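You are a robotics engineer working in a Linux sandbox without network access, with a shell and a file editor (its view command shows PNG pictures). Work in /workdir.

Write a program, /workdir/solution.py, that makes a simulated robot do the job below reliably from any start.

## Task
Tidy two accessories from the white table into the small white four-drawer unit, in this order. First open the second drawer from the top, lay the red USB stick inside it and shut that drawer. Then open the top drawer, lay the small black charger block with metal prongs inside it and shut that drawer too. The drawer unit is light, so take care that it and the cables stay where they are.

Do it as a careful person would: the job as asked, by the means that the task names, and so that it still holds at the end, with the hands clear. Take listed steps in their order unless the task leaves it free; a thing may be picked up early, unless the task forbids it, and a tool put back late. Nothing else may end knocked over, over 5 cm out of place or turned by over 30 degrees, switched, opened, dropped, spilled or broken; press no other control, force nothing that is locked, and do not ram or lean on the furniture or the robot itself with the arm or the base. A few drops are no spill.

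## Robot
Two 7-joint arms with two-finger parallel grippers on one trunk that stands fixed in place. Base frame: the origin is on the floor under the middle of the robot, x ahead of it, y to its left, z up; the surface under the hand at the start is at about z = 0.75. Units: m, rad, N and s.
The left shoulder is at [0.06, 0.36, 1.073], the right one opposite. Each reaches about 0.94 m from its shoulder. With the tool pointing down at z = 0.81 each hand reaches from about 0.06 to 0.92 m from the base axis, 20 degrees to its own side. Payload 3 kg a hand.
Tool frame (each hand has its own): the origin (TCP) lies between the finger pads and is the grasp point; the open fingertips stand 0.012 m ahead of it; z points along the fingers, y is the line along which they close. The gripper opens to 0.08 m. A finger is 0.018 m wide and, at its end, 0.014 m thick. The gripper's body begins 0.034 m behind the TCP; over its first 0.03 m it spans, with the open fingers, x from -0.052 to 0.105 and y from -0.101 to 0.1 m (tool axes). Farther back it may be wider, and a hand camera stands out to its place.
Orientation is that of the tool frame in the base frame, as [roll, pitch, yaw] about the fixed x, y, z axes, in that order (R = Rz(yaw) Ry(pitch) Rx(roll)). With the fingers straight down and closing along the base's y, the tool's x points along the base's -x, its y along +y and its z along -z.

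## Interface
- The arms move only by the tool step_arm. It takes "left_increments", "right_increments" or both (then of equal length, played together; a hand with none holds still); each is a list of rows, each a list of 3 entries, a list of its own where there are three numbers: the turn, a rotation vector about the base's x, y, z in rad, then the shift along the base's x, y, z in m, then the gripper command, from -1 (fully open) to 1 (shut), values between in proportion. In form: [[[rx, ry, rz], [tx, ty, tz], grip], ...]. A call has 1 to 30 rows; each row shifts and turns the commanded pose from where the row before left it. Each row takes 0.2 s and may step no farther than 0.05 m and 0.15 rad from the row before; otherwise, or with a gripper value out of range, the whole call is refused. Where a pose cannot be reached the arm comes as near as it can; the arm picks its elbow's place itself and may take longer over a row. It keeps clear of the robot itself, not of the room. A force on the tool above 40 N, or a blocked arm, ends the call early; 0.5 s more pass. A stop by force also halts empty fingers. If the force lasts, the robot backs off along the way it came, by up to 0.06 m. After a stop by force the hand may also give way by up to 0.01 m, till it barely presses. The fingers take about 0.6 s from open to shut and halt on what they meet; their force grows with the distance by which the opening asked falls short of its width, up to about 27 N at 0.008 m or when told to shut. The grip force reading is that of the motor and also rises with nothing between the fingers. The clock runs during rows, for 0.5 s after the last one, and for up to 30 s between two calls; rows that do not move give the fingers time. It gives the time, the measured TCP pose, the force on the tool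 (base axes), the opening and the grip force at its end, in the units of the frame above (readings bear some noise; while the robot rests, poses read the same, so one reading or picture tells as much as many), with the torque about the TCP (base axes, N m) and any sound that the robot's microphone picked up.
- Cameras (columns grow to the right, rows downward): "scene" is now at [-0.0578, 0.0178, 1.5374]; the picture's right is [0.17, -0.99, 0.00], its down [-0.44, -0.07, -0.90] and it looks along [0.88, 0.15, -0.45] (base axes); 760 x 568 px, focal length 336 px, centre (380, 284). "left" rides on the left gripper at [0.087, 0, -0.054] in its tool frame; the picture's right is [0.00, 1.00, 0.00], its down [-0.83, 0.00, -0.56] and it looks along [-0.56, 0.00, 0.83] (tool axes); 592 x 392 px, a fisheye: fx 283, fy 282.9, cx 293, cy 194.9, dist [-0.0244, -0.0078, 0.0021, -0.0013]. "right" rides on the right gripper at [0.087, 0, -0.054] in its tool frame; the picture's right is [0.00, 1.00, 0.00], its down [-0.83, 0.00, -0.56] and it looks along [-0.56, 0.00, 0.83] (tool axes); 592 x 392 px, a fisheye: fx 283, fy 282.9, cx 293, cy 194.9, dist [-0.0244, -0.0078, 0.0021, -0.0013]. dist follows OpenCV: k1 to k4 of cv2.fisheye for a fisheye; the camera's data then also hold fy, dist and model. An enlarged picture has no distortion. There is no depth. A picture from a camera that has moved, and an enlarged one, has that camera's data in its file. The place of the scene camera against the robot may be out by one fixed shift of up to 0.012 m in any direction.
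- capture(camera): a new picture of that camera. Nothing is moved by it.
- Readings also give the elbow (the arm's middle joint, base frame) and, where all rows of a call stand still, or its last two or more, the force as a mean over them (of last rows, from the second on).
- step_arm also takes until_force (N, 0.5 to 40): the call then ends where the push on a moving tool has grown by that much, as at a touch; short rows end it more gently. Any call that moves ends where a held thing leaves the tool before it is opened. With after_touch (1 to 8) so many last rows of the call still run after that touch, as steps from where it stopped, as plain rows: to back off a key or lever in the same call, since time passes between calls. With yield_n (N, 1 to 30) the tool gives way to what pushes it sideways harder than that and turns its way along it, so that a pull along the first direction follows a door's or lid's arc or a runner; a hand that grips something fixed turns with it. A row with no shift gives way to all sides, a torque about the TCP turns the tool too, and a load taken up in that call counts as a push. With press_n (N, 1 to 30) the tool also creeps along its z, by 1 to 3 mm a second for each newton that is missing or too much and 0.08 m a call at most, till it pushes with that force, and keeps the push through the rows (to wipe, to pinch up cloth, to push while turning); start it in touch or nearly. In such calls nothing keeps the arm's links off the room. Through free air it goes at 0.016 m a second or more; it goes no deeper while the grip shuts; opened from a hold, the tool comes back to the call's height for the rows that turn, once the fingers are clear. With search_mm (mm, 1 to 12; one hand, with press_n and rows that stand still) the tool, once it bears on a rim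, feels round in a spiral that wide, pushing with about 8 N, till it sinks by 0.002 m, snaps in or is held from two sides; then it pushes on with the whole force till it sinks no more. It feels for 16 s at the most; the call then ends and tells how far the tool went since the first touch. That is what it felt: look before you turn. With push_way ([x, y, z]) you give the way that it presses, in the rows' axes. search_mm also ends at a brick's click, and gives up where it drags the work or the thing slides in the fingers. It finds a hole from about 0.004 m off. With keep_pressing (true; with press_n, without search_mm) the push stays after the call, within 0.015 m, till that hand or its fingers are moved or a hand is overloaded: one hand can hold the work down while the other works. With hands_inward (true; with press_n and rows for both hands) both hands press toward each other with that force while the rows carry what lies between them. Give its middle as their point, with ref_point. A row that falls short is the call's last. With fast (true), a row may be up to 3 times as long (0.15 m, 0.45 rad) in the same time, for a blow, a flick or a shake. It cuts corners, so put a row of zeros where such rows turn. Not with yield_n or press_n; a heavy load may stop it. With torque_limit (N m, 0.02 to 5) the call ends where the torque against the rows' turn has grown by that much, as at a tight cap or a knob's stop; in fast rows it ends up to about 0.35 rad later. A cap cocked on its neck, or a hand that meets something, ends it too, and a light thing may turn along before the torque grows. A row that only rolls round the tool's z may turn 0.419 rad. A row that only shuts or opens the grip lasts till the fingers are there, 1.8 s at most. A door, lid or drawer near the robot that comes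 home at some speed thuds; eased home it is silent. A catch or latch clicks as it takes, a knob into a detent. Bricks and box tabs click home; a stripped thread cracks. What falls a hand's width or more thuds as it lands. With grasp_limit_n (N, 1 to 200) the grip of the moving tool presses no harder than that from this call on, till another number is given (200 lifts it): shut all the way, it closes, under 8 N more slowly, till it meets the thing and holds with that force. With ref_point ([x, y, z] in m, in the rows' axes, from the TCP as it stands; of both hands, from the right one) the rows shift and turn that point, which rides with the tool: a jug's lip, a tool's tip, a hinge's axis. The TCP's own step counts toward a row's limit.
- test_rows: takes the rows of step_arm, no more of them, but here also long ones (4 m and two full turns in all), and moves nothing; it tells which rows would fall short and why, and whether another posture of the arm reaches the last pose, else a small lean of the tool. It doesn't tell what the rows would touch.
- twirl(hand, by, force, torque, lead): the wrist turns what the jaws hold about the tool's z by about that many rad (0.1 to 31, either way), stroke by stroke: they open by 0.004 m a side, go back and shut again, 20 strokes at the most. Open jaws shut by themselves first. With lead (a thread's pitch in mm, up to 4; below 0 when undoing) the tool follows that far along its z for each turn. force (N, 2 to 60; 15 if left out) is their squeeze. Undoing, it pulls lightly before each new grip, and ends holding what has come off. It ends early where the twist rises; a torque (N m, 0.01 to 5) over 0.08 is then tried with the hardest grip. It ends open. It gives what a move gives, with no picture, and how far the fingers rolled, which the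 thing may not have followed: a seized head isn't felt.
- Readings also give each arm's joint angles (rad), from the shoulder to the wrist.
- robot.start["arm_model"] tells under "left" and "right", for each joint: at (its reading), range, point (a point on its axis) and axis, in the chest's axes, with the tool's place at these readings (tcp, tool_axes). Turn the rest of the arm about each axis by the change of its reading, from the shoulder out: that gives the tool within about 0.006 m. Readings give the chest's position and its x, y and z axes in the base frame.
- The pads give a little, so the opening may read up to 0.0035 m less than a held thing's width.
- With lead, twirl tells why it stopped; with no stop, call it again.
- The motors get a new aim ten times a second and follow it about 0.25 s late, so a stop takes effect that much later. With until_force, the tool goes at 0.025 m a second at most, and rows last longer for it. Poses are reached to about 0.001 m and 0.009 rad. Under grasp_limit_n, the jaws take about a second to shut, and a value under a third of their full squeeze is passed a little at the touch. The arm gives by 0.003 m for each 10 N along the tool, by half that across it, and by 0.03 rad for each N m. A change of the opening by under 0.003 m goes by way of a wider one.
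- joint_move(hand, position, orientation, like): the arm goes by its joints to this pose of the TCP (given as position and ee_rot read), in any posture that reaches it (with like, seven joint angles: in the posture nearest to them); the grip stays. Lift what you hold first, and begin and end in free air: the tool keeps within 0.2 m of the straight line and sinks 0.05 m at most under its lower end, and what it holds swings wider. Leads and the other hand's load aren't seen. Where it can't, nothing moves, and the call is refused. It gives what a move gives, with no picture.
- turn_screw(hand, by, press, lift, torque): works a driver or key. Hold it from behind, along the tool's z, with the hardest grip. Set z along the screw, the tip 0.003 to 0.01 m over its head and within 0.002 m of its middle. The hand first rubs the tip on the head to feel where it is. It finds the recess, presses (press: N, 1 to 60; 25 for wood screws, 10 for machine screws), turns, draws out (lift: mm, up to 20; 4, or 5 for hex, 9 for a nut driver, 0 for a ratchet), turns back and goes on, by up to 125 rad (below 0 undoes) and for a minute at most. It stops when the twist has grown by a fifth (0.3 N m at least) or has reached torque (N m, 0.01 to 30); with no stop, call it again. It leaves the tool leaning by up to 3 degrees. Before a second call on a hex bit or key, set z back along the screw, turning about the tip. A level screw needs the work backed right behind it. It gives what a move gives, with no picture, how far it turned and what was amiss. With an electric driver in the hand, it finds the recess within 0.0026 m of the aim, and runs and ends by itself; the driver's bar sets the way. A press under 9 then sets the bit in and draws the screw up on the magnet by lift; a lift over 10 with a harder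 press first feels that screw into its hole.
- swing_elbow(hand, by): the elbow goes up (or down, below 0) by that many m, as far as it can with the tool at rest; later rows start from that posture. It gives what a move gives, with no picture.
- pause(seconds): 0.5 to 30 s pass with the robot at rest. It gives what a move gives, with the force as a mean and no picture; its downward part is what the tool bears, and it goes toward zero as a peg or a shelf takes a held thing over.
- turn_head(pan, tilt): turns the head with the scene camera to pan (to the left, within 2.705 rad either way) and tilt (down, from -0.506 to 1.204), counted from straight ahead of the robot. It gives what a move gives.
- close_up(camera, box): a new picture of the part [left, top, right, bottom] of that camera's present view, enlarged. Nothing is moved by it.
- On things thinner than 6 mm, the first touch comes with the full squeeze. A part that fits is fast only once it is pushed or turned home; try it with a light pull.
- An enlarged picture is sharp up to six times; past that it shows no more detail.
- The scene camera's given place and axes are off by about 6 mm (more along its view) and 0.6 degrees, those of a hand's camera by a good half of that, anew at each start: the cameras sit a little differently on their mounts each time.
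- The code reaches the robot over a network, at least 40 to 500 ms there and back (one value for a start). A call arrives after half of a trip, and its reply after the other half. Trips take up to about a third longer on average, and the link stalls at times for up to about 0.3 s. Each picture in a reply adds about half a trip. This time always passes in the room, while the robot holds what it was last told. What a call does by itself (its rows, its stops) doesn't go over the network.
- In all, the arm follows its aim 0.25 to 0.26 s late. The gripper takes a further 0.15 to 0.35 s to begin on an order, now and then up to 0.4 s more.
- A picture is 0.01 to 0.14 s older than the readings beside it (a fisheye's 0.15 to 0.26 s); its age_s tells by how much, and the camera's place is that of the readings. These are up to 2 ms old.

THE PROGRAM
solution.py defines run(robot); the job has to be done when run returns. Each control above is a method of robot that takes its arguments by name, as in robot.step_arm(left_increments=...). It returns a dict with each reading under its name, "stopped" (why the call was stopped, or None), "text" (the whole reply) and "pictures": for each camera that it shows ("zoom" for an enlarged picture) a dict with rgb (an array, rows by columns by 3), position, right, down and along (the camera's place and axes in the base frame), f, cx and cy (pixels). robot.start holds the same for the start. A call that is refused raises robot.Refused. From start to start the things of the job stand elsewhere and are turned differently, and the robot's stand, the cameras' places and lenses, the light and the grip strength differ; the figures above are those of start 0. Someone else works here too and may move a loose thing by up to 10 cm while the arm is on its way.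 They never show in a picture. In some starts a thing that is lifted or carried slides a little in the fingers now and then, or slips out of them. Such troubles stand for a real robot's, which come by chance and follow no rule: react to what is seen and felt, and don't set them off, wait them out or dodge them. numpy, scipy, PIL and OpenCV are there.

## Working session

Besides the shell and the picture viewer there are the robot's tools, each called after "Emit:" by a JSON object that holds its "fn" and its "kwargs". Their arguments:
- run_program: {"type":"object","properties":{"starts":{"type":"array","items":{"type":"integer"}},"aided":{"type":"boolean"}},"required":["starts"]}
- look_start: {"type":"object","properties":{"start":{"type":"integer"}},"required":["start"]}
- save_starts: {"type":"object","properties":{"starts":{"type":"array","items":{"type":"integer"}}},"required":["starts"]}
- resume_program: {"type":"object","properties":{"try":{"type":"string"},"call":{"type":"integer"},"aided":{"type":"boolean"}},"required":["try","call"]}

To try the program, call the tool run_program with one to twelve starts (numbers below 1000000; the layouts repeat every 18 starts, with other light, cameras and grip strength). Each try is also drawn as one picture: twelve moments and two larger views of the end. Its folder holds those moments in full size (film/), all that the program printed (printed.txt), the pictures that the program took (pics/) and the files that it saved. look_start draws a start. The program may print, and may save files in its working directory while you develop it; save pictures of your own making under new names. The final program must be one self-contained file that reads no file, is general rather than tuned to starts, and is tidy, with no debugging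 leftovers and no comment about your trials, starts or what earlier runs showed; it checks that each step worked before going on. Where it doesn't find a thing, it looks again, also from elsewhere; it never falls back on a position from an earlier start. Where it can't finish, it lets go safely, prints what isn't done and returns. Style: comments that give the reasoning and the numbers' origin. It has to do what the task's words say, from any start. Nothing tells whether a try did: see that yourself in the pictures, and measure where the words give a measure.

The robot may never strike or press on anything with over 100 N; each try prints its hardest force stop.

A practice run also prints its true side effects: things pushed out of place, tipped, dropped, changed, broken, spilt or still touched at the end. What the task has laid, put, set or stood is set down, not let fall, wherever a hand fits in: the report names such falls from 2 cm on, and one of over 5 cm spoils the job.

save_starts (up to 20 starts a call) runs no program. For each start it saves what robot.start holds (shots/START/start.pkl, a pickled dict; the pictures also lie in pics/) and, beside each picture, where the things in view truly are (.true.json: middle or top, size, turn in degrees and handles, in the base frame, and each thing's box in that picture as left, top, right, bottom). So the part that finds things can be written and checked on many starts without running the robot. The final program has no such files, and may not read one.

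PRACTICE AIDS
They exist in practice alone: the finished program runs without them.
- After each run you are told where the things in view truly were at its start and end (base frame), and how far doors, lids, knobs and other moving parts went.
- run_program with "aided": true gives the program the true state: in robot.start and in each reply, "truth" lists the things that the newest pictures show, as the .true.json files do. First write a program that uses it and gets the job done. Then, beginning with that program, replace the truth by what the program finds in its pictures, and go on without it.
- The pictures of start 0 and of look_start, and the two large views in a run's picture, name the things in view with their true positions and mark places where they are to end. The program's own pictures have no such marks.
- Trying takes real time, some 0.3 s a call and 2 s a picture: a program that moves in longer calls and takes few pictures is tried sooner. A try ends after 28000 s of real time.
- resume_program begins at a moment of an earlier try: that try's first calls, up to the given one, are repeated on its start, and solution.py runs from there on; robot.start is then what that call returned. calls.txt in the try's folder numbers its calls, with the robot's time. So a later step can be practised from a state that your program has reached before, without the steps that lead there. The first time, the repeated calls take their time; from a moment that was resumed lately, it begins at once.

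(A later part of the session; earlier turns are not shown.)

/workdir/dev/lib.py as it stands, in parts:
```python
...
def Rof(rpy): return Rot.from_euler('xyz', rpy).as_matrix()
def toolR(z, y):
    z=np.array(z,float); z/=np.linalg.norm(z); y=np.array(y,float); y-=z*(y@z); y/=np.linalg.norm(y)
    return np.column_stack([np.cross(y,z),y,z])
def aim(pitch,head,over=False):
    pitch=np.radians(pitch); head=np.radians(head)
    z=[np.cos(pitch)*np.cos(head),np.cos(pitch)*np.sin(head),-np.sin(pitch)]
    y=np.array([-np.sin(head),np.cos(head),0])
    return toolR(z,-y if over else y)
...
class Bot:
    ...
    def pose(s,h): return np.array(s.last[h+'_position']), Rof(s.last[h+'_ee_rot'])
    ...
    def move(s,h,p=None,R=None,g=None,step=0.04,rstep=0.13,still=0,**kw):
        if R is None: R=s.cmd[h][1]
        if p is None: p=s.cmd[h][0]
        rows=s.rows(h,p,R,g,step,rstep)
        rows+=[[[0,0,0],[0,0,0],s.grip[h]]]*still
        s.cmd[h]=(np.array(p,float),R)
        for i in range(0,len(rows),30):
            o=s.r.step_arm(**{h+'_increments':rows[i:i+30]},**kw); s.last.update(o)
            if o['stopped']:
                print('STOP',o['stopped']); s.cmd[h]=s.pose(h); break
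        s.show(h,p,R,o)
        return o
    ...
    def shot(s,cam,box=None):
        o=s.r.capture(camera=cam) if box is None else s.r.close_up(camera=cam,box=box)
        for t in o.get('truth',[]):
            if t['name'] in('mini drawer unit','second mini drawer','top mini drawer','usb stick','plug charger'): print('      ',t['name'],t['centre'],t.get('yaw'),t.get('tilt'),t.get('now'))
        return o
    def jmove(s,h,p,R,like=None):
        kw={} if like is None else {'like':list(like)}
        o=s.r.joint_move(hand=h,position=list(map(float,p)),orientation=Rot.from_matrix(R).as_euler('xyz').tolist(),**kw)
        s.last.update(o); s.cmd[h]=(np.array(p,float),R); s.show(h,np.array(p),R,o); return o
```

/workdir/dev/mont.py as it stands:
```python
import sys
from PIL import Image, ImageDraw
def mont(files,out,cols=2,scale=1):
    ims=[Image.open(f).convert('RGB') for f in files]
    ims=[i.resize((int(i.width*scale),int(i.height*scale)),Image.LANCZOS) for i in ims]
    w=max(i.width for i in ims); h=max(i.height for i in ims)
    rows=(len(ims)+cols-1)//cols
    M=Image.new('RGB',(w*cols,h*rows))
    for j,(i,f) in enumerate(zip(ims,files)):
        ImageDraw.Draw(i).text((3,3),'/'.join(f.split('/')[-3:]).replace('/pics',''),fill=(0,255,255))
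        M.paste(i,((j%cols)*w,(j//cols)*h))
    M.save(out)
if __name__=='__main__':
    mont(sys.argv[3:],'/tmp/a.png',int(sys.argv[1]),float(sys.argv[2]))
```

Emit:
{"fn": "run_program", "kwargs": {"starts": [8], "aided": true}}

```text
start 8: the program ran to its end; ended at 48 s after 34 calls; force stops 0; side effects: none; picture: runs/006_start8/film.png
truly, at the start (base frame, m): second mini drawer middle [0.982, -0.057, 0.874], slid to 0.0 (shut 0.0, open 0.15); usb stick middle [0.96, -0.259, 0.754], turned 84.0 degrees; top mini drawer middle [0.982, -0.057, 0.927], slid to 0.0 (shut 0.0, open 0.15); plug charger middle [0.8, 0.07, 0.762], turned -90.0 degrees; thin white cable usb-c plug middle [0.577, 0.008, 0.753], turned 4.0 degrees; grey cable usb-a plug middle [0.616, -0.029, 0.754], turned -89.0 degrees; thin white cable middle [0.61, -0.043, 0.752]; thin white cable usb-a plug middle [0.761, -0.025, 0.754], turned 177.0 degrees; ivory cable usb-c plug middle [0.681, -0.051, 0.753], turned 27.0 degrees; grey cable middle [0.589, -0.171, 0.753]; beige cable usb-a plug middle [0.603, -0.312, 0.754], turned 132.0 degrees; ivory cable middle [0.651, -0.203, 0.752]
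truly, at the end (base frame, m): second mini drawer middle [0.982, -0.057, 0.874], slid to 0.0 (shut 0.0, open 0.15); usb stick middle [0.94, -0.263, 0.754], turned 84.0 degrees; top mini drawer middle [0.982, -0.057, 0.927], slid to 0.0 (shut 0.0, open 0.15); plug charger middle [0.8, 0.07, 0.762], turned -90.0 degrees; thick white cable middle [0.753, -0.366, 0.754]; ivory cable usb-a plug middle [0.739, -0.302, 0.754], turned -106.0 degrees; thick white cable usb-a plug middle [0.719, -0.381, 0.754], turned -88.0 degrees; thick white cable usb-c plug middle [0.697, -0.27, 0.753], turned -42.0 degrees; beige cable middle [0.694, -0.384, 0.753]; beige cable usb-c plug middle [0.677, -0.297, 0.753], turned -104.0 degrees; ivory cable middle [0.651, -0.203, 0.752]; grey cable usb-c plug middle [0.727, -0.121, 0.753], turned 131.0 degrees; beige cable usb-a plug middle [0.603, -0.312, 0.754], turned 132.0 degrees; third mini drawer middle [0.982, -0.057, 0.822], slid to 0.0 (shut 0.0, open 0.15); bottom mini drawer middle [0.982, -0.057, 0.769], slid to 0.0 (shut 0.0, open 0.15); grey cable middle [0.589, -0.171, 0.753]
truly, parts that move: second mini drawer slides from 0 (shut) to 150 (open) mm: 0 at the start, 0 to 0 on the way, 0 at the end; top mini drawer slides from 0 (shut) to 150 (open) mm: 0 at the start, 0 to 0 on the way, 0 at the end; third mini drawer slides from 0 (shut) to 150 (open) mm: 0 at the start, 0 to 0 on the way, 0 at the end; bottom mini drawer slides from 0 (shut) to 150 (open) mm: 0 at the start, 0 to 0 on the way, 0 at the end
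3  0.7734] err [-1.1  0.5  0.2] 0.1 F [-0.8, 0.0, 1.1] T [-0.02, -0.01, 0.01] w 0.08 0.0 q [ 0.5   1.56 -0.84  0.89  0.34  0.21 -2.34] el 1.0236 t 33.6
tip at [ 0.9532 -0.2581  0.759 ]
       second mini drawer [0.982, -0.057, 0.874] None None 0.0
       usb stick [0.96, -0.259, 0.754] 84.0 0 None
       top mini drawer [0.982, -0.057, 0.927] None None 0.0
       plug charger [0.8, 0.07, 0.762] -90.0 0 None
       mini drawer unit [1.001, -0.057, 0.864] -90.0 0 None
r [ 0.9125 -0.3033  0.7734] err [-0.8  0.5  0.1] 0.2 F [0.5, -0.1, 0.0] T [0.04, 0.01, 0.02] w 0.08 0.1 q [ 0.56  1.48 -0.8   1.09  0.35  0.11 -2.38] el 1.0458 t 36.5
       second mini drawer [0.982, -0.057, 0.874] None None 0.0
       usb stick [0.943, -0.263, 0.754] 84.0 0 None
       top mini drawer [0.982, -0.057, 0.927] None None 0.0
       plug charger [0.8, 0.07, 0.762] -90.0 0 None
       mini drawer unit [1.001, -0.057, 0.864] -90.0 0 None
r [ 0.8925 -0.3073  0.7734] err [-0.6  0.8  0.1] 0.4 F [-0.6, -0.1, 0.6] T [-0.02, -0.02, 0.01] w 0.08 0.0 q [ 0.61  1.41 -0.76  1.25  0.35  0.04 -2.41] el 1.0683 t 39.5
       second mini drawer [0.982, -0.057, 0.874] None None 0.0
       usb stick [0.94, -0.263, 0.754] 84.0 0 None
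       top mini drawer [0.982, -0.057, 0.927] None None 0.0
       plug charger [0.8, 0.07, 0.762] -90.0 0 None
r [ 0.8725 -0.3113  0.7734] err [-0.4  1.  -0.5] 0.3 F [-0.9, 1.1, 0.3] T [-0.01, 0.01, -0.01] w 0.08 0.2 q [ 0.64  1.35 -0.74  1.37  0.34 -0.03 -2.43] el 1.085 t 42.3
       second mini drawer [0.982, -0.057, 0.874] None None 0.0
       usb stick [0.94, -0.263, 0.754] 84.0 0 None
       top mini drawer [0.982, -0.057, 0.927] None None 0.0
       plug charger [0.8, 0.07, 0.762] -90.0 0 None
r [ 0.8525 -0.3153  0.7734] err [-0.7  0.8  0.3] 0.3 F [0.3, -0.5, 0.0] T [0.04, 0.0, 0.0] w 0.08 0.0 q [ 0.67  1.3  -0.72  1.49  0.34 -0.1  -2.44] el 1.0985 t 45.1
       second mini drawer [0.982, -0.057, 0.874] None None 0.0
       usb stick [0.94, -0.263, 0.754] 84.0 0 None
       top mini drawer [0.982, -0.057, 0.927] None None 0.0
       plug charger [0.8, 0.07, 0.762] -90.0 0 None
r [ 0.8525 -0.3153  0.8134] err [-0.8  0.  -0.4] 0.3 F [0.5, 0.0, 0.5] T [-0.03, 0.01, -0.01] w 0.08 0.1 q [ 0.68  1.2  -0.73  1.56  0.3  -0.08 -2.46] el 1.1327 t 47.6
       second mini drawer [0.982, -0.057, 0.874] None None 0.0
       usb stick [0.94, -0.263, 0.754] 84.0 0 None
       top mini drawer [0.982, -0.057, 0.927] None None 0.0
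       plug charger [0.8, 0.07, 0.762] -90.0 0 None
```

```bash
cd /workdir; cut -c1-260 runs/006_start8/printed.txt | grep -v -E "mini|plug charger" | head -60;  python3 dev/mont.py 3 0.7 $(ls runs/006_start8/pics/*zoom.png | sed -n '1,3p')
```

```text
r [ 0.6  -0.25  1.05] err [-0.2  0.1  0.6] 0.3 F [0.4, -0.3, 0.0] T [-0.02, 0.04, 0.02] w 0.08 0.0 q [ 0.19  0.03  0.01  2.09 -0.    1.03 -1.37] el 1.3892 t 4.7
r [ 0.7  -0.27  1.  ] err [-0.7 -0.2  0.9] 0.2 F [0.2, 0.3, 0.4] T [-0.01, -0.01, 0.02] w 0.08 0.1 q [ 0.04  0.23  0.1   2.08 -0.15  0.49 -2.89] el 1.363 t 8.2
r [ 0.9  -0.27  0.85] err [1.6 0.4 1.5] 0.3 F [-0.3, 0.1, -0.1] T [-0.01, -0.01, 0.02] w 0.08 0.2 q [ 0.06  1.06  0.    1.34 -0.33 -0.1  -2.85] el 1.1538 t 10.8
       usb stick [0.96, -0.259, 0.754] 84.0 0 None
every row is in reach
r [ 0.93  -0.265  0.79 ] err [1.5 0.6 1.2] 0.3 F [0.4, -0.7, 0.1] T [-0.03, -0.01, -0.01] w 0.08 0.0 q [ 0.07  1.34  0.04  0.97 -0.23 -0.01 -2.96] el 1.0636 t 13.5
   want wd 0.6949113143926674 got 0.6960271630799758
every row is in reach
r [ 0.94  -0.265  0.79 ] err [1.1 1.1 1.3] 0.3 F [0.1, -0.5, 0.4] T [0.03, -0.04, -0.01] w 0.08 0.0 q [ 0.06  1.4   0.06  0.86 -0.23  0.04 -2.98] el 1.0446 t 15.4
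   want wd 0.7043949568866653 got 0.7051581954072867
every row is in reach
r [ 0.945 -0.265  0.79 ] err [0.3 0.3 0.7] 0.3 F [-0.3, -0.1, 0.9] T [0.03, 0.0, -0.03] w 0.08 0.0 q [ 0.05  1.44  0.08  0.79 -0.23  0.08 -3.  ] el 1.0332 t 17.3
   want wd 0.7091419525363644 got 0.70924212516528
every row is in reach
r [ 0.95  -0.265  0.79 ] err [0.6 0.8 1.3] 0.3 F [-0.6, 0.4, -0.7] T [0.0, -0.01, 0.03] w 0.08 0.0 q [ 0.05  1.48  0.09  0.7  -0.22  0.12 -3.02] el 1.0156 t 19.2
   want wd 0.7138923093540396 got 0.7141538256096032
every row is in reach
r [ 0.955 -0.265  0.79 ] err [0.3 0.7 1. ] 0.3 F [0.1, 0.5, 0.1] T [0.03, 0.01, -0.01] w 0.08 0.0 q [ 0.06  1.58  0.12  0.53 -0.21  0.2  -3.06] el 0.99 t 21.1
   want wd 0.7186459630422665 got 0.7187011094297727
right hand would fall short: row 1 (row 1: the arm is stretched; short by 0.004 m and 0.0 rad; no clear posture reaches the last pose from here)
r [ 0.96  -0.265  0.79 ] err [-3.9  0.3  1.3] 0.4 F [-0.5, -0.1, -0.2] T [0.0, -0.01, 0.02] w 0.08 0.0 q [ 0.08  1.62  0.09  0.45 -0.13  0.23 -3.1 ] el 0.9727 t 22.5
     >> right hand out of reach, approached as far as the arm can: row 1 (row 1: the arm is stretched; short by 0.004 m and 0.0 rad)
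   want wd 0.7234028508697428 got 0.7193346676788471
r [ 0.92 -0.27  0.8 ] err [-3.8  0.3  1.5] 0.3 F [1.1, 0.4, 0.4] T [0.05, 0.01, 0.03] w 0.08 0.1 q [ 0.09  1.24  0.01  1.15 -0.08 -0.09 -3.08] el 1.0961 t 24.3
tip dir [ 0.0218  0.0406 -0.0146]
r [ 0.9062 -0.2996  0.7996] err [-3.7  0.9  1. ] 0.2 F [-0.1, -0.8, -0.4] T [0.0, -0.02, 0.0] w 0.08 0.0 q [ 0.61  1.38 -0.78  1.23  0.32  0.08 -2.4 ] el 1.0762 t 26.5
r [ 0.9362 -0.2996  0.7896] err [-4.2  0.7  1. ] 0.2 F [-0.4, -0.8, -0.2] T [-0.02, 0.01, -0.02] w 0.08 0.1 q [ 0.52  1.51 -0.83  0.94  0.35  0.21 -2.37] el 1.034 t 28.1
   want wd 0.7021339532323518 got 0.6977664588618085
       usb stick [0.96, -0.259, 0.754] 84.0 0 None
0.7077426761718177
STOP stopped in row 11 (right hand): the force on the tool changed by as much as was asked; the commanded pose now lies on the row's line, as far along as the tool got
r [ 0.9362 -0.2996  0.7696] err [-3.7  0.3  3.8] 0.2 F [-0.5, 0.3, 1.0] T [0.05, 0.01, 0.04] w 0.08 0.0 q [ 0.49  1.56 -0.84  0.88  0.34  0.22 -2.33] el 1.0167 t 31.8
     >> stopped in row 11 (right hand): the force on the tool changed by as much as was asked; the commanded pose now lies on the row's line, as far along as the tool got
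r [ 0.9325 -0.2993  0.7734] err [-1.1  0.5  0.2] 0.1 F [-0.8, 0.0, 1.1] T [-0.02, -0.01, 0.01] w 0.08 0.0 q [ 0.5   1.56 -0.84  0.89  0.34  0.21 -2.34] el 1.0236 t 33.6
tip at [ 0.9532 -0.2581  0.759 ]
       usb stick [0.96, -0.259, 0.754] 84.0 0 None
r [ 0.9125 -0.3033  0.7734] err [-0.8  0.5  0.1] 0.2 F [0.5, -0.1, 0.0] T [0.04, 0.01, 0.02] w 0.08 0.1 q [ 0.56  1.48 -0.8   1.09  0.35  0.11 -2.38] el 1.0458 t 36.5
       usb stick [0.943, -0.263, 0.754] 84.0 0 None
r [ 0.8925 -0.3073  0.7734] err [-0.6  0.8  0.1] 0.4 F [-0.6, -0.1, 0.6] T [-0.02, -0.02, 0.01] w 0.08 0.0 q [ 0.61  1.41 -0.76  1.25  0.35  0.04 -2.41] el 1.0683 t 39.5
       usb stick [0.94, -0.263, 0.754] 84.0 0 None
r [ 0.8725 -0.3113  0.7734] err [-0.4  1.  -0.5] 0.3 F [-0.9, 1.1, 0.3] T [-0.01, 0.01, -0.01] w 0.08 0.2 q [ 0.64  1.35 -0.74  1.37  0.34 -0.03 -2.43] el 1.085 t 42.3
       usb stick [0.94, -0.263, 0.754] 84.0 0 None
r [ 0.8525 -0.3153  0.7734] err [-0.7  0.8  0.3] 0.3 F [0.3, -0.5, 0.0] T [0.04, 0.0, 0.0] w 0.08 0.0 q [ 0.67  1.3  -0.72  1.49  0.34 -0.1  -2.44] el 1.0985 t 45.1
       usb stick [0.94, -0.263, 0.754] 84.0 0 None
r [ 0.8525 -0.3153  0.8134] err [-0.8  0.  -0.4] 0.3 F [0.5, 0.0, 0.5] T [-0.03, 0.01, -0.01] w 0.08 0.1 q [ 0.68  1.2  -0.73  1.56  0.3  -0.08 -2.46] el 1.1327 t 47.6
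       usb stick [0.94, -0.263, 0.754] 84.0 0 None
```

View /tmp/a.png

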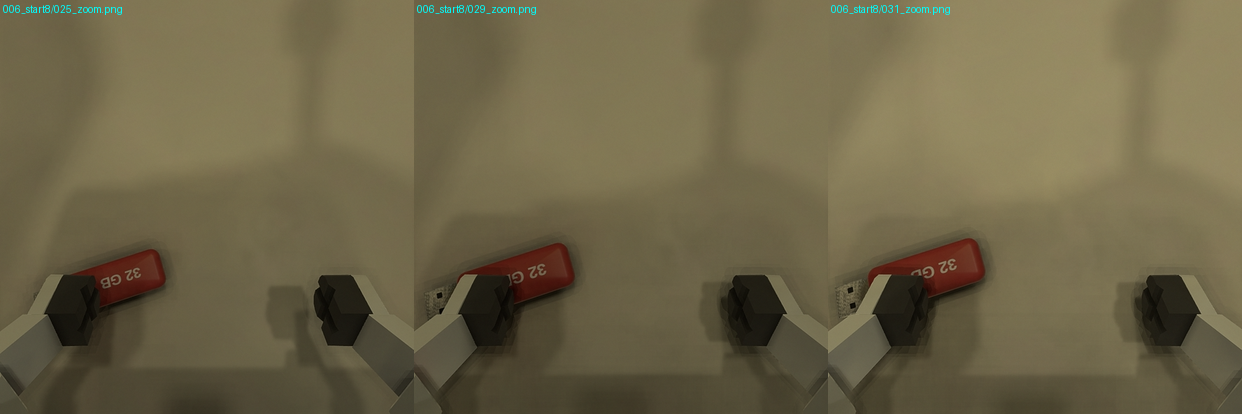

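```bash
cd /workdir; python3 - <<'EOF'
import sys; sys.path.insert(0,'dev')
from lib import *
from PIL import Image
crops=[]
for i in range(18):
    s=pickle.load(open(f'shots/{i}/start.pkl','rb'))
    out=[]
    for h in ('left','right'):
        p=s['pictures'][h]; R=Rof(s[h+'_ee_rot']); t=np.array(s[h+'_position'])
        out.append(f"{R.T@(p['position']-t)} {R.T@p['along']} f {p['f']} {p['cx']} {p['cy']} {p['rgb'].shape[:2]} w {s[h+'_width']}")
        if i<9: crops.append(np.hstack([p['rgb'][255:335,130:210],p['rgb'][255:335,365:445]]))
    print(i,*out, s['pictures']['scene']['rgb'].shape)
M=np.vstack([np.hstack(crops[k*3:k*3+3]) for k in range(6)])
Image.fromarray(M).resize((M.shape[1]*2,M.shape[0]*2),Image.LANCZOS).save('/tmp/a.png')
EOF
```

```text
0 [ 0.0857  0.0003 -0.0526] [-0.5611 -0.      0.8277] f 283.0 293.0 194.9 (392, 592) w 0.0799 [ 0.0871 -0.0002 -0.0533] [-0.5613 -0.001   0.8276] f 283.0 293.0 194.9 (392, 592) w 0.0799 (568, 760, 3)
1 [ 0.0852  0.0004 -0.0501] [-0.5627 -0.0003  0.8267] f 283.0 293.0 194.9 (392, 592) w 0.0803 [ 0.0862 -0.     -0.0534] [-0.5631 -0.0012  0.8263] f 283.0 293.0 194.9 (392, 592) w 0.0801 (568, 760, 3)
2 [ 0.086   0.     -0.0527] [-0.5629 -0.0013  0.8266] f 283.0 293.0 194.9 (392, 592) w 0.0801 [ 0.087   0.0001 -0.0532] [-0.5627 -0.0015  0.8266] f 283.0 293.0 194.9 (392, 592) w 0.0798 (568, 760, 3)
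3 [ 0.0866  0.0004 -0.0523] [-0.561   0.0003  0.8279] f 283.0 293.0 194.9 (392, 592) w 0.0797 [ 0.0873 -0.0006 -0.0533] [-0.561   0.0016  0.8279] f 283.0 293.0 194.9 (392, 592) w 0.08 (568, 760, 3)
4 [ 0.0862 -0.0005 -0.0529] [-0.5627 -0.0009  0.8266] f 283.0 293.0 194.9 (392, 592) w 0.08 [ 0.0871  0.0003 -0.0534] [-0.5625  0.0004  0.8268] f 283.0 293.0 194.9 (392, 592) w 0.08 (568, 760, 3)
5 [ 0.0873  0.0003 -0.0517] [-0.5621  0.0011  0.8271] f 283.0 293.0 194.9 (392, 592) w 0.0799 [ 0.0871  0.     -0.0535] [-0.5623  0.0008  0.8269] f 283.0 293.0 194.9 (392, 592) w 0.0799 (568, 760, 3)
6 [ 0.0873  0.0005 -0.0523] [-0.5627 -0.0004  0.8267] f 283.0 293.0 194.9 (392, 592) w 0.0801 [ 0.0862 -0.0002 -0.0535] [-0.5627 -0.0006  0.8266] f 283.0 293.0 194.9 (392, 592) w 0.0801 (568, 760, 3)
7 [ 0.0862  0.0006 -0.0523] [-0.562  -0.0009  0.8271] f 283.0 293.0 194.9 (392, 592) w 0.0799 [ 0.0867 -0.0006 -0.0533] [-0.5621  0.0004  0.827 ] f 283.0 293.0 194.9 (392, 592) w 0.08 (568, 760, 3)
8 [ 0.0859  0.0002 -0.0527] [-0.5621  0.      0.8271] f 283.0 293.0 194.9 (392, 592) w 0.0797 [ 0.0869 -0.0001 -0.0534] [-0.5621  0.0009  0.827 ] f 283.0 293.0 194.9 (392, 592) w 0.08 (568, 760, 3)
9 [ 0.0875 -0.0002 -0.0522] [-0.5628 -0.0005  0.8266] f 283.0 293.0 194.9 (392, 592) w 0.0799 [ 0.0863  0.0005 -0.0536] [-0.5623  0.0007  0.8269] f 283.0 293.0 194.9 (392, 592) w 0.0799 (568, 760, 3)
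10 [ 0.0875  0.0002 -0.0526] [-0.562  -0.0001  0.8271] f 283.0 293.0 194.9 (392, 592) w 0.08 [ 0.086  -0.0003 -0.0531] [-0.5622  0.0007  0.8271] f 283.0 293.0 194.9 (392, 592) w 0.0801 (568, 760, 3)
11 [ 0.0866 -0.0005 -0.0525] [-0.562  -0.0012  0.8272] f 283.0 293.0 194.9 (392, 592) w 0.0801 [ 0.0867  0.0004 -0.0534] [-0.5622 -0.0002  0.827 ] f 283.0 293.0 194.9 (392, 592) w 0.0801 (568, 760, 3)
12 [ 0.0862  0.0006 -0.0528] [-0.5633 -0.      0.8263] f 283.0 293.0 194.9 (392, 592) w 0.08 [ 0.0869 -0.0001 -0.0534] [-0.5635  0.0004  0.8261] f 283.0 293.0 194.9 (392, 592) w 0.08 (568, 760, 3)
13 [ 0.0866  0.0007 -0.0524] [-0.5627 -0.0005  0.8266] f 283.0 293.0 194.9 (392, 592) w 0.0798 [ 0.0865 -0.0005 -0.0535] [-0.5627 -0.0005  0.8266] f 283.0 293.0 194.9 (392, 592) w 0.0798 (568, 760, 3)
14 [ 0.0863  0.0006 -0.0524] [-0.5615 -0.0007  0.8274] f 283.0 293.0 194.9 (392, 592) w 0.0801 [ 0.0869 -0.0002 -0.0534] [-0.5613  0.0002  0.8277] f 283.0 293.0 194.9 (392, 592) w 0.08 (568, 760, 3)
15 [ 0.0863 -0.0002 -0.053 ] [-0.5612 -0.0013  0.8277] f 283.0 293.0 194.9 (392, 592) w 0.0799 [ 0.0871  0.0003 -0.0535] [-0.5612 -0.001   0.8277] f 283.0 293.0 194.9 (392, 592) w 0.0801 (568, 760, 3)
16 [ 0.0858  0.0007 -0.0523] [-0.5625  0.0018  0.8268] f 283.0 293.0 194.9 (392, 592) w 0.08 [ 0.0869 -0.0006 -0.0533] [-0.5624  0.0018  0.8268] f 283.0 293.0 194.9 (392, 592) w 0.0802 (568, 760, 3)
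17 [ 0.0861 -0.0004 -0.0526] [-0.562  -0.0005  0.8271] f 283.0 293.0 194.9 (392, 592) w 0.08 [ 0.0873  0.0003 -0.0533] [-0.5617 -0.0005  0.8273] f 283.0 293.0 194.9 (392, 592) w 0.0802 (568, 760, 3)
```

View /tmp/a.png

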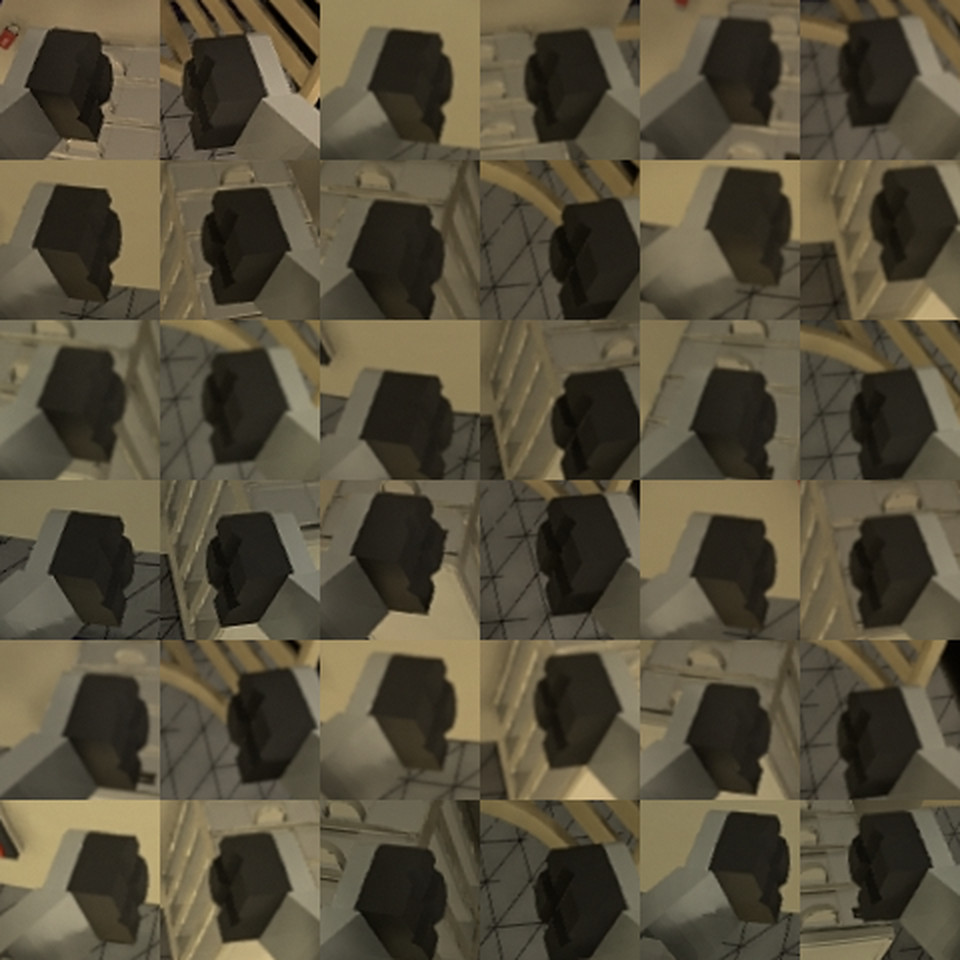

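```bash
cd /workdir; python3 - <<'EOF'
s=open('dev/lib.py').read()
s=s.replace("""            if o['stopped']:
                print('STOP',o['stopped']); s.cmd[h]=s.pose(h); break""","""            if o['stopped'] or 'out of reach' in o['text']:
                s.cmd[h]=s.pose(h); break""")
s=s.replace("""        for t in o.get('truth',[]):
            if t['name'] in('mini drawer unit','second mini drawer','top mini drawer','usb stick','plug charger'): print('      ',t['name'],t['centre'],t.get('yaw'),t.get('tilt'),t.get('now'))
""","""        print('      ',[(t['name'].split()[0],t['centre'],t.get('yaw'),t.get('tilt')) if 'now' not in t else (t['name'].split()[0],t['centre'],t['now']) for t in o.get('truth',[]) if t['name'] in('mini drawer unit','second mini drawer','top mini drawer','usb stick','plug charger')])
        if cam!='scene':
            p=list(o['pictures'].values())[0]; t,R=s.pose(cam); print('       cam in tool',R.T@(p['position']-t), 'keys', len(o))
""")
open('dev/lib.py','w').write(s)
EOF
cat dev/lib.py > solution.py; cat >> solution.py <<'EOF'
def run(robot):
    b=Bot(robot)
    robot.turn_head(pan=-0.08,tilt=0.62)
    b.move('right',[0.5,-0.33,1.15],still=3)
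    b.shot('right')
    # front view with left camera
    b.move('left',[0.72,0.05,1.02],aim(60,-10))
    b.move('left',[0.79,-0.056,0.92],aim(34,0),still=3)
    b.shot('left',[156,40,436,320])
    b.shot('left',[216,170,376,330])
    b.move('left',[0.79,-0.056,0.975],aim(34,0),still=3)
    b.shot('left',[216,120,376,280])
    b.move('left',[0.62,0.12,1.1],aim(60,0),still=3)
    b.shot('left')
    # the right hand from the side and the front
    b.move('left',[0.55,0.03,1.12],aim(34,-90),still=3)
    b.move('right',[0.55,-0.2,1.03],aim(90,0),g=1,still=4)
    b.shot('left',[176,100,416,340])
    b.move('right',[0.55,-0.14,1.06],aim(90,90),g=-1,still=4)
    b.shot('left',[156,70,436,350])
    b.move('right',[0.55,-0.25,1.1],aim(90,0),g=-1)
    b.move('left',[0.72,0.26,1.05],aim(70,-10))
    b.move('left',[0.82,0.19,0.95],aim(34,-90))
    R=toolR([1,0,0],[0,0,-1])
    b.jmove('right',[0.74,-0.08,0.98],R,[0.47,0.68,0.06,1.87,-2.51,0.99,1.2])
    b.move('right',[0.84,-0.056,0.891],R,g=0.3,still=3)
    b.move('right',[0.868,-0.056,0.8905],R,step=0.01,still=3)
    b.shot('left',[196,100,396,300])
    b.move('right',g=1,still=2,grasp_limit_n=6)
    x0=b.cmd['right'][0][0]
    b.shot('left',[196,100,396,300])
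    for d in [0.005,0.02,0.14]:
        b.move('right',[x0-d,-0.056+0.007*d,0.8905],R,step=0.005 if d<0.1 else 0.015,still=3)
        b.shot('left',[196,100,396,300])
    b.move('right',g=0.3,still=4)
    b.move('right',[0.69,-0.056,0.90])
    b.move('right',[0.60,-0.2,1.08])
    b.shot('left',[156,60,436,340])
    b.jmove('right',[0.60,-0.22,1.1],aim(75,20),[0.3,0,0,2.1,0,0.8,0])
    b.move('right',[0.80,-0.056,0.95],aim(75,20),g=0.4)
    b.move('right',[0.80,-0.056,0.895],still=3)
    b.shot('left',[156,100,396,340])
    for z in np.arange(0.888,0.869,-0.002):
        b.move('right',[0.80,-0.056,z],still=5)
        if b.last['right_ft_force'][2]>2.0: break
    b.shot('left',[156,100,396,340])
    b.move('right',[0.80,-0.056,0.95],still=3)
EOF
```

```text
(no output)
```

Emit:
{"fn": "run_program", "kwargs": {"starts": [0], "aided": true}}

```text
start 0: the program ran to its end; ended at 88 s after 47 calls; force stops 0; side effects: none; picture: runs/007_start0/film.png
truly, at the start (base frame, m): second mini drawer middle [0.982, -0.056, 0.874], slid to 0.0 (shut 0.0, open 0.15); usb stick middle [0.901, -0.208, 0.754], turned 137.0 degrees; top mini drawer middle [0.982, -0.056, 0.927], slid to 0.0 (shut 0.0, open 0.15); plug charger middle [0.8, 0.07, 0.762], turned -90.0 degrees; thin white cable usb-c plug middle [0.577, 0.008, 0.753], turned 4.0 degrees; grey cable middle [0.589, -0.171, 0.753]; grey cable usb-a plug middle [0.616, -0.029, 0.754], turned -88.0 degrees; beige cable usb-a plug middle [0.603, -0.312, 0.754], turned 132.0 degrees; thin white cable middle [0.61, -0.043, 0.752]; ivory cable middle [0.652, -0.202, 0.752]; beige cable usb-c plug middle [0.677, -0.297, 0.753], turned -104.0 degrees; ivory cable usb-c plug middle [0.681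, -0.051, 0.753], turned 27.0 degrees; thick white cable usb-c plug middle [0.697, -0.27, 0.753], turned -42.0 degrees
truly, at the end (base frame, m): second mini drawer middle [0.842, -0.056, 0.874], slid to 0.1384 (shut 0.0, open 0.15); usb stick middle [0.901, -0.208, 0.754], turned 137.0 degrees; drawer top [0.837, -0.056, 0.865], turned -91.0 degrees; top mini drawer middle [0.98, -0.057, 0.927], slid to 0.0 (shut 0.0, open 0.15); plug charger middle [0.8, 0.07, 0.762], turned -90.0 degrees; thin white cable usb-a plug middle [0.761, -0.025, 0.754], turned 177.0 degrees; mini drawer unit middle [0.999, -0.057, 0.864], turned -91.0 degrees; grey cable usb-c plug middle [0.727, -0.121, 0.753], turned 131.0 degrees; third mini drawer middle [0.98, -0.057, 0.822], slid to 0.0 (shut 0.0, open 0.15); ivory cable usb-c plug middle [0.681, -0.051, 0.753], turned 27.0 degrees; bottom mini drawer middle [0.98, -0.057, 0.769], slid to 0.0001 (shut 0.0, open 0.15); grey cable usb-a plug middle [0.616, -0.029, 0.754], turned -88.0 degrees; thin white cable middle [0.61, -0.043, 0.752]; ivory cable middle [0.652, -0.202, 0.752]; thin white cable usb-c plug middle [0.577, 0.008, 0.753], turned 4.0 degrees; thick white cable usb-c plug middle [0.697, -0.27, 0.753], turned -42.0 degrees
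truly, parts that move: second mini drawer slides from 0 (shut) to 150 (open) mm: 0 at the start, 0 to 139 on the way, 138.4 at the end; top mini drawer slides from 0 (shut) to 150 (open) mm: 0 at the start, 0 to 0 on the way, 0 at the end; third mini drawer slides from 0 (shut) to 150 (open) mm: 0 at the start, 0 to 0 on the way, 0 at the end; bottom mini drawer slides from 0 (shut) to 150 (open) mm: 0 at the start, 0 to 0.1 on the way, 0.1 at the end
55 -2.65  0.92  1.24] el 1.3978 t 61.2
       [('second', [0.841, -0.056, 0.874], 0.1389), ('usb', [0.901, -0.208, 0.754], 137.0, 0), ('top', [0.98, -0.057, 0.927], 0.0), ('plug', [0.8, 0.07, 0.762], -90.0, 0), ('mini', [0.999, -0.057, 0.864], -90.0, 0)]
       cam in tool [ 0.087   0.0007 -0.053 ] keys 5
r [ 0.6  -0.22  1.1 ] err [-0.5 -0.3 -0.5] 0.3 F [1.3, -0.4, -0.1] T [0.0, 0.01, 0.0] w 0.0287 0.0 q [ 0.41 -0.12 -0.16  2.21  0.01  0.78 -0.1 ] el 1.3967 t 66.2
r [ 0.8   -0.056  0.95 ] err [-1.   2.5  0.2] 0.2 F [0.9, 0.8, -0.1] T [0.0, 0.01, -0.01] w 0.0253 0.0 q [ 0.41  0.8  -0.02  1.27 -0.    0.82  0.05] el 1.2349 t 69.1
r [ 0.8   -0.056  0.895] err [-0.5  0.5 -0.6] 0.1 F [0.1, -0.3, 0.2] T [-0.01, -0.01, 0.04] w 0.0254 0.0 q [ 0.4   0.87 -0.02  1.28 -0.    0.73  0.05] el 1.2158 t 71.4
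       [('second', [0.841, -0.056, 0.874], 0.1389), ('usb', [0.901, -0.208, 0.754], 137.0, 0), ('top', [0.98, -0.057, 0.927], 0.0), ('plug', [0.8, 0.07, 0.762], -90.0, 0), ('mini', [0.999, -0.057, 0.864], -90.0, 0)]
       cam in tool [ 0.0876  0.0006 -0.0529] keys 5
r [ 0.8   -0.056  0.888] err [-0.7  0.5 -1. ] 0.1 F [0.4, 0.6, 0.4] T [-0.04, 0.01, 0.03] w 0.0254 0.1 q [ 0.4   0.88 -0.02  1.28 -0.    0.72  0.05] el 1.209 t 74.5
r [ 0.8   -0.056  0.886] err [-0.3  0.5  0. ] 0.1 F [0.2, 0.7, -0.3] T [0.05, -0.01, -0.01] w 0.026 0.1 q [ 0.4   0.89 -0.02  1.28 -0.    0.72  0.05] el 1.2064 t 77.0
r [ 0.8   -0.056  0.884] err [-0.3  0.5 -0.5] 0.1 F [0.0, 0.7, -1.4] T [-0.04, 0.03, 0.02] w 0.026 0.1 q [ 0.4   0.89 -0.02  1.28 -0.    0.72  0.05] el 1.2083 t 79.5
r [ 0.8   -0.056  0.882] err [-0.2  0.6  0.2] 0.1 F [0.9, -0.6, 0.1] T [0.01, 0.0, 0.0] w 0.0238 0.1 q [ 0.4   0.89 -0.02  1.28 -0.    0.72  0.05] el 1.2079 t 81.4
r [ 0.8   -0.056  0.88 ] err [-0.3 -0.3  1.1] 0.1 F [-0.1, 0.6, 0.2] T [-0.03, -0.02, 0.01] w 0.0238 0.1 q [ 0.4   0.89 -0.02  1.28 -0.    0.71  0.05] el 1.2087 t 83.4
r [ 0.8   -0.056  0.878] err [0.6 0.5 1.4] 0.3 F [0.2, 0.1, 2.1] T [0.15, 0.14, -0.02] w 0.0238 0.1 q [ 0.4   0.9  -0.01  1.27  0.    0.71  0.05] el 1.2073 t 85.3
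       [('second', [0.842, -0.056, 0.874], 0.1384), ('usb', [0.901, -0.208, 0.754], 137.0, 0), ('top', [0.98, -0.057, 0.927], 0.0), ('plug', [0.8, 0.07, 0.762], -90.0, 0), ('mini', [0.999, -0.057, 0.864], -91.0, 0)]
       cam in tool [ 0.0876  0.0007 -0.0529] keys 5
r [ 0.8   -0.056  0.95 ] err [ 0.9 -0.3 -1.2] 0.1 F [0.9, -0.5, -0.6] T [-0.05, 0.0, -0.02] w 0.0238 0.0 q [ 0.4   0.8  -0.01  1.26 -0.    0.82  0.05] el 1.2331 t 87.5
```

```bash
cd /workdir; cut -c1-200 runs/007_start0/printed.txt | sed -e "s/('usb[^)]*), //; s/('top[^)]*), //; s/('plug[^)]*), //" | head -48 | cut -c1-150; ls runs/007_start0/pics/*.png | xargs -n1 basename | tr '\n' ' '; python3 dev/mont.py 3 1 $(ls runs/007_start0/pics/*zoom.png | sed -n '1p;4p;5p;7p;11p;13p')
```

```text
r [ 0.5  -0.33  1.15] err [ 0.6  0.4 -1.4] 0.0 F [1.3, 0.0, -0.3] T [0.0, -0.01, 0.0] w 0.0799 0.0 q [ 0.09 -0.37 -0.02  2.26 -0.01  1.25  0.08] el 1.
       [('second', [0.982, -0.056, 0.874], 0.0), ('plug', [0.8, 0.07, 0.762], -90.0, 0)]
       cam in tool [ 0.0873  0.0003 -0.0536] keys 5
l [0.72 0.05 1.02] err [-0.2 -1.8  1.6] 0.1 F [-0.3, 0.4, 0.8] T [-0.03, 0.0, 0.07] w 0.0799 0.2 q [ 0.36  0.41  0.09  1.82 -0.39  0.44  0.58] el 1.32
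l [ 0.79  -0.056  0.92 ] err [ 0.2 -1.2  1.4] 0.3 F [-0.2, -0.3, 0.4] T [-0.01, 0.02, 0.02] w 0.0799 0.0 q [ 0.93  0.98 -0.6   1.36 -0.86  0.17  1.57]
       [('second', [0.982, -0.056, 0.874], 0.0), ('mini', [1.001, -0.056, 0.864
       cam in tool [ 0.0873  0.0001 -0.0523] keys 5
       [('second', [0.982, -0.056, 0.874], 0.0), ('mini', [1.001, -0.056, 0.864
       cam in tool [ 0.0874  0.0001 -0.0522] keys 5
l [ 0.79  -0.056  0.975] err [ 0.1 -1.1  0.9] 0.4 F [0.2, -0.4, 0.2] T [-0.04, 0.01, 0.02] w 0.0799 0.2 q [ 0.91  0.87 -0.55  1.39 -0.83  0.23  1.46] 
       [('second', [0.982, -0.056, 0.874], 0.0), ('mini', [1.001, -0.056, 0.864
       cam in tool [ 0.0869  0.0004 -0.0522] keys 5
l [0.62 0.12 1.1 ] err [0.4 0.4 0.7] 0.1 F [0.3, 0.1, 0.0] T [-0.03, 0.01, -0.02] w 0.0799 0.1 q [ 0.71 -0.03 -0.29  2.18 -0.43  0.54  0.74] el 1.3936
       [('second', [0.982, -0.056, 0.874], 0.0), ('plug', [0.8, 0.07, 0.762], -90.0, 0)]
       cam in tool [ 0.0865  0.     -0.0522] keys 5
l [0.55 0.03 1.12] err [-1.1  0.4 -0.4] 0.2 F [-0.7, 0.2, 0.5] T [-0.03, 0.0, 0.0] w 0.0799 0.0 q [ 1.1  -0.05 -0.68  2.17  1.17  0.93 -1.87] el 1.394
r [ 0.55 -0.2   1.03] err [ 0.1 -0.2 -0.3] 0.3 F [0.5, 0.1, -0.4] T [0.02, -0.01, -0.01] w 0.0 21.5 q [ 0.18 -0.05  0.13  2.24  0.01  0.95  0.31] el 1
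       [('second', [0.982, -0.056, 0.874], 0.0), ('plug', [0.8, 0.07, 0.762], -90.0, 0)]
       cam in tool [ 0.0874  0.0002 -0.053 ] keys 5
r [ 0.55 -0.14  1.06] err [ 0.1 -0.1  0. ] 0.2 F [-0.3, 0.4, 1.0] T [-0.01, 0.0, -0.01] w 0.0797 0.0 q [ 0.26 -0.02  0.16  2.12  0.    1.04 -1.15] el 
       [('second', [0.982, -0.056, 0.874], 0.0), ('plug', [0.8, 0.07, 0.762], -90.0, 0)]
       cam in tool [ 0.0874  0.0002 -0.053 ] keys 5
r [ 0.55 -0.25  1.1 ] err [ 0.1 -0.9  0.1] 0.1 F [0.3, -0.1, -0.6] T [0.01, 0.01, -0.01] w 0.0797 0.1 q [ 0.1  -0.16  0.11  2.17  0.02  1.13  0.21] el
l [0.72 0.26 1.05] err [ 1.7 -0.2  0. ] 0.2 F [-0.4, 0.5, 0.5] T [0.01, 0.05, -0.01] w 0.0799 0.0 q [ 1.02  0.38 -0.94  1.92  0.49  0.69 -0.34] el 1.3
l [0.82 0.19 0.95] err [-0.4  1.   1.1] 0.1 F [0.5, 0.0, 0.4] T [-0.04, 0.02, -0.02] w 0.0799 0.0 q [ 0.18  0.93 -0.27  1.13  1.24  1.39 -2.01] el 1.1
r [ 0.74 -0.08  0.98] err [0.  0.3 0.1] 0.2 F [-0.7, 0.5, 0.6] T [-0.02, 0.02, -0.01] w 0.0797 0.0 q [ 0.52  0.52 -0.04  1.94 -2.54  0.97  1.22] el 1.
r [ 0.84  -0.056  0.891] err [-0.4  2.   0.6] 0.2 F [0.4, -0.3, 0.0] T [-0.02, -0.02, -0.03] w 0.0285 0.0 q [ 0.46  0.96 -0.02  1.41 -2.54  0.88  1.18
r [ 0.868  -0.056   0.8905] err [0.1 0.8 1.5] 0.2 F [0.2, 0.3, 0.0] T [0.0, 0.03, 0.01] w 0.0285 0.1 q [ 0.43  1.04 -0.02  1.25 -2.54  0.81  1.14] el 
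       [('second', [0.982, -0.056, 0.874], 0.0), ('mini', [1.001, -0.056, 0.864
       cam in tool [ 0.0876  0.0006 -0.0529] keys 5
r [ 0.868  -0.056   0.8905] err [0.1 0.6 0.5] 0.2 F [-0.4, 0.3, -0.5] T [0.11, -0.01, -0.03] w 0.0096 12.9 q [ 0.43  1.04 -0.02  1.25 -2.54  0.81  1.1
       [('second', [0.982, -0.056, 0.874], 0.0), ('mini', [1.001, -0.056, 0.864
       cam in tool [ 0.0876  0.0007 -0.0529] keys 5
r [ 0.863  -0.056   0.8905] err [-0.2  0.3  0.4] 0.2 F [0.0, 0.9, -0.1] T [0.14, -0.07, 0.05] w 0.0096 13.5 q [ 0.44  1.02 -0.02  1.28 -2.54  0.82  1.
       [('second', [0.977, -0.057, 0.874], 0.005), ('mini', [1.001, -0.057, 0.8
       cam in tool [ 0.0875  0.0007 -0.053 ] keys 5
r [ 0.848  -0.0559  0.8905] err [-0.6 -0.3  0.6] 0.3 F [-0.4, -0.1, 0.1] T [0.1, -0.08, -0.02] w 0.0096 13.5 q [ 0.45  0.98 -0.02  1.37 -2.54  0.86  1
       [('second', [0.961, -0.057, 0.874], 0.0199), ('mini', [1.0, -0.057, 0.86
       cam in tool [ 0.0876  0.0007 -0.0529] keys 5
r [ 0.728  -0.055   0.8905] err [-1.   0.3  0.6] 0.2 F [-0.9, 1.0, 0.4] T [0.09, -0.07, 0.08] w 0.0096 13.5 q [ 0.56  0.71 -0.01  1.89 -2.52  1.11  1.
       [('second', [0.841, -0.056, 0.874], 0.139), ('mini', [0.999, -0.057, 0.86
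       cam in tool [ 0.0876  0.0007 -0.0529] keys 5
r [ 0.728  -0.055   0.8905] err [-0.9  0.2  0.7] 0.2 F [0.0, 0.9, 0.4] T [-0.01, 0.0, 0.0] w 0.0287 0.0 q [ 0.56  0.71 -0.01  1.89 -2.52  1.11  1.27] 
r [ 0.69  -0.056  0.9  ] err [ 0.5 -1.6 -0.7] 0.2 F [0.0, -0.9, -0.3] T [-0.02, -0.01, -0.02] w 0.0287 0.0 q [ 0.58  0.62 -0.    2.02 -2.5   1.16  1.2
r [ 0.6  -0.2   1.08] err [-1.8  0.6  0.1] 0.1 F [1.0, 0.4, -0.8] T [0.01, -0.02, 0.01] w 0.0287 0.1 q [ 0.48 -0.13 -0.1   2.55 -2.65  0.92  1.24] el 
       [('second', [0.841, -0.056, 0.874], 0.1389), ('mini', [0.999, -0.057, 0.8
       cam in tool [ 0.087   0.0007 -0.053 ] keys 5
r [ 0.6  -0.22  1.1 ] err [-0.5 -0.3 -0.5] 0.3 F [1.3, -0.4, -0.1] T [0.0, 0.01, 0.0] w 0.0287 0.0 q [ 0.41 -0.12 -0.16  2.21  0.01  0.78 -0.1 ] el 1.
000_left.png 000_right.png 000_scene.png 003_right.png 007_zoom.png 008_zoom.png 010_zoom.png 013_left.png 017_zoom.png 020_zoom.png 029_zoom.png 032_zoom.png 034_zoom.png 036_zoom.png 039_zoom.png 044_zoom.png 049_zoom.png 058_zoom.png 
```

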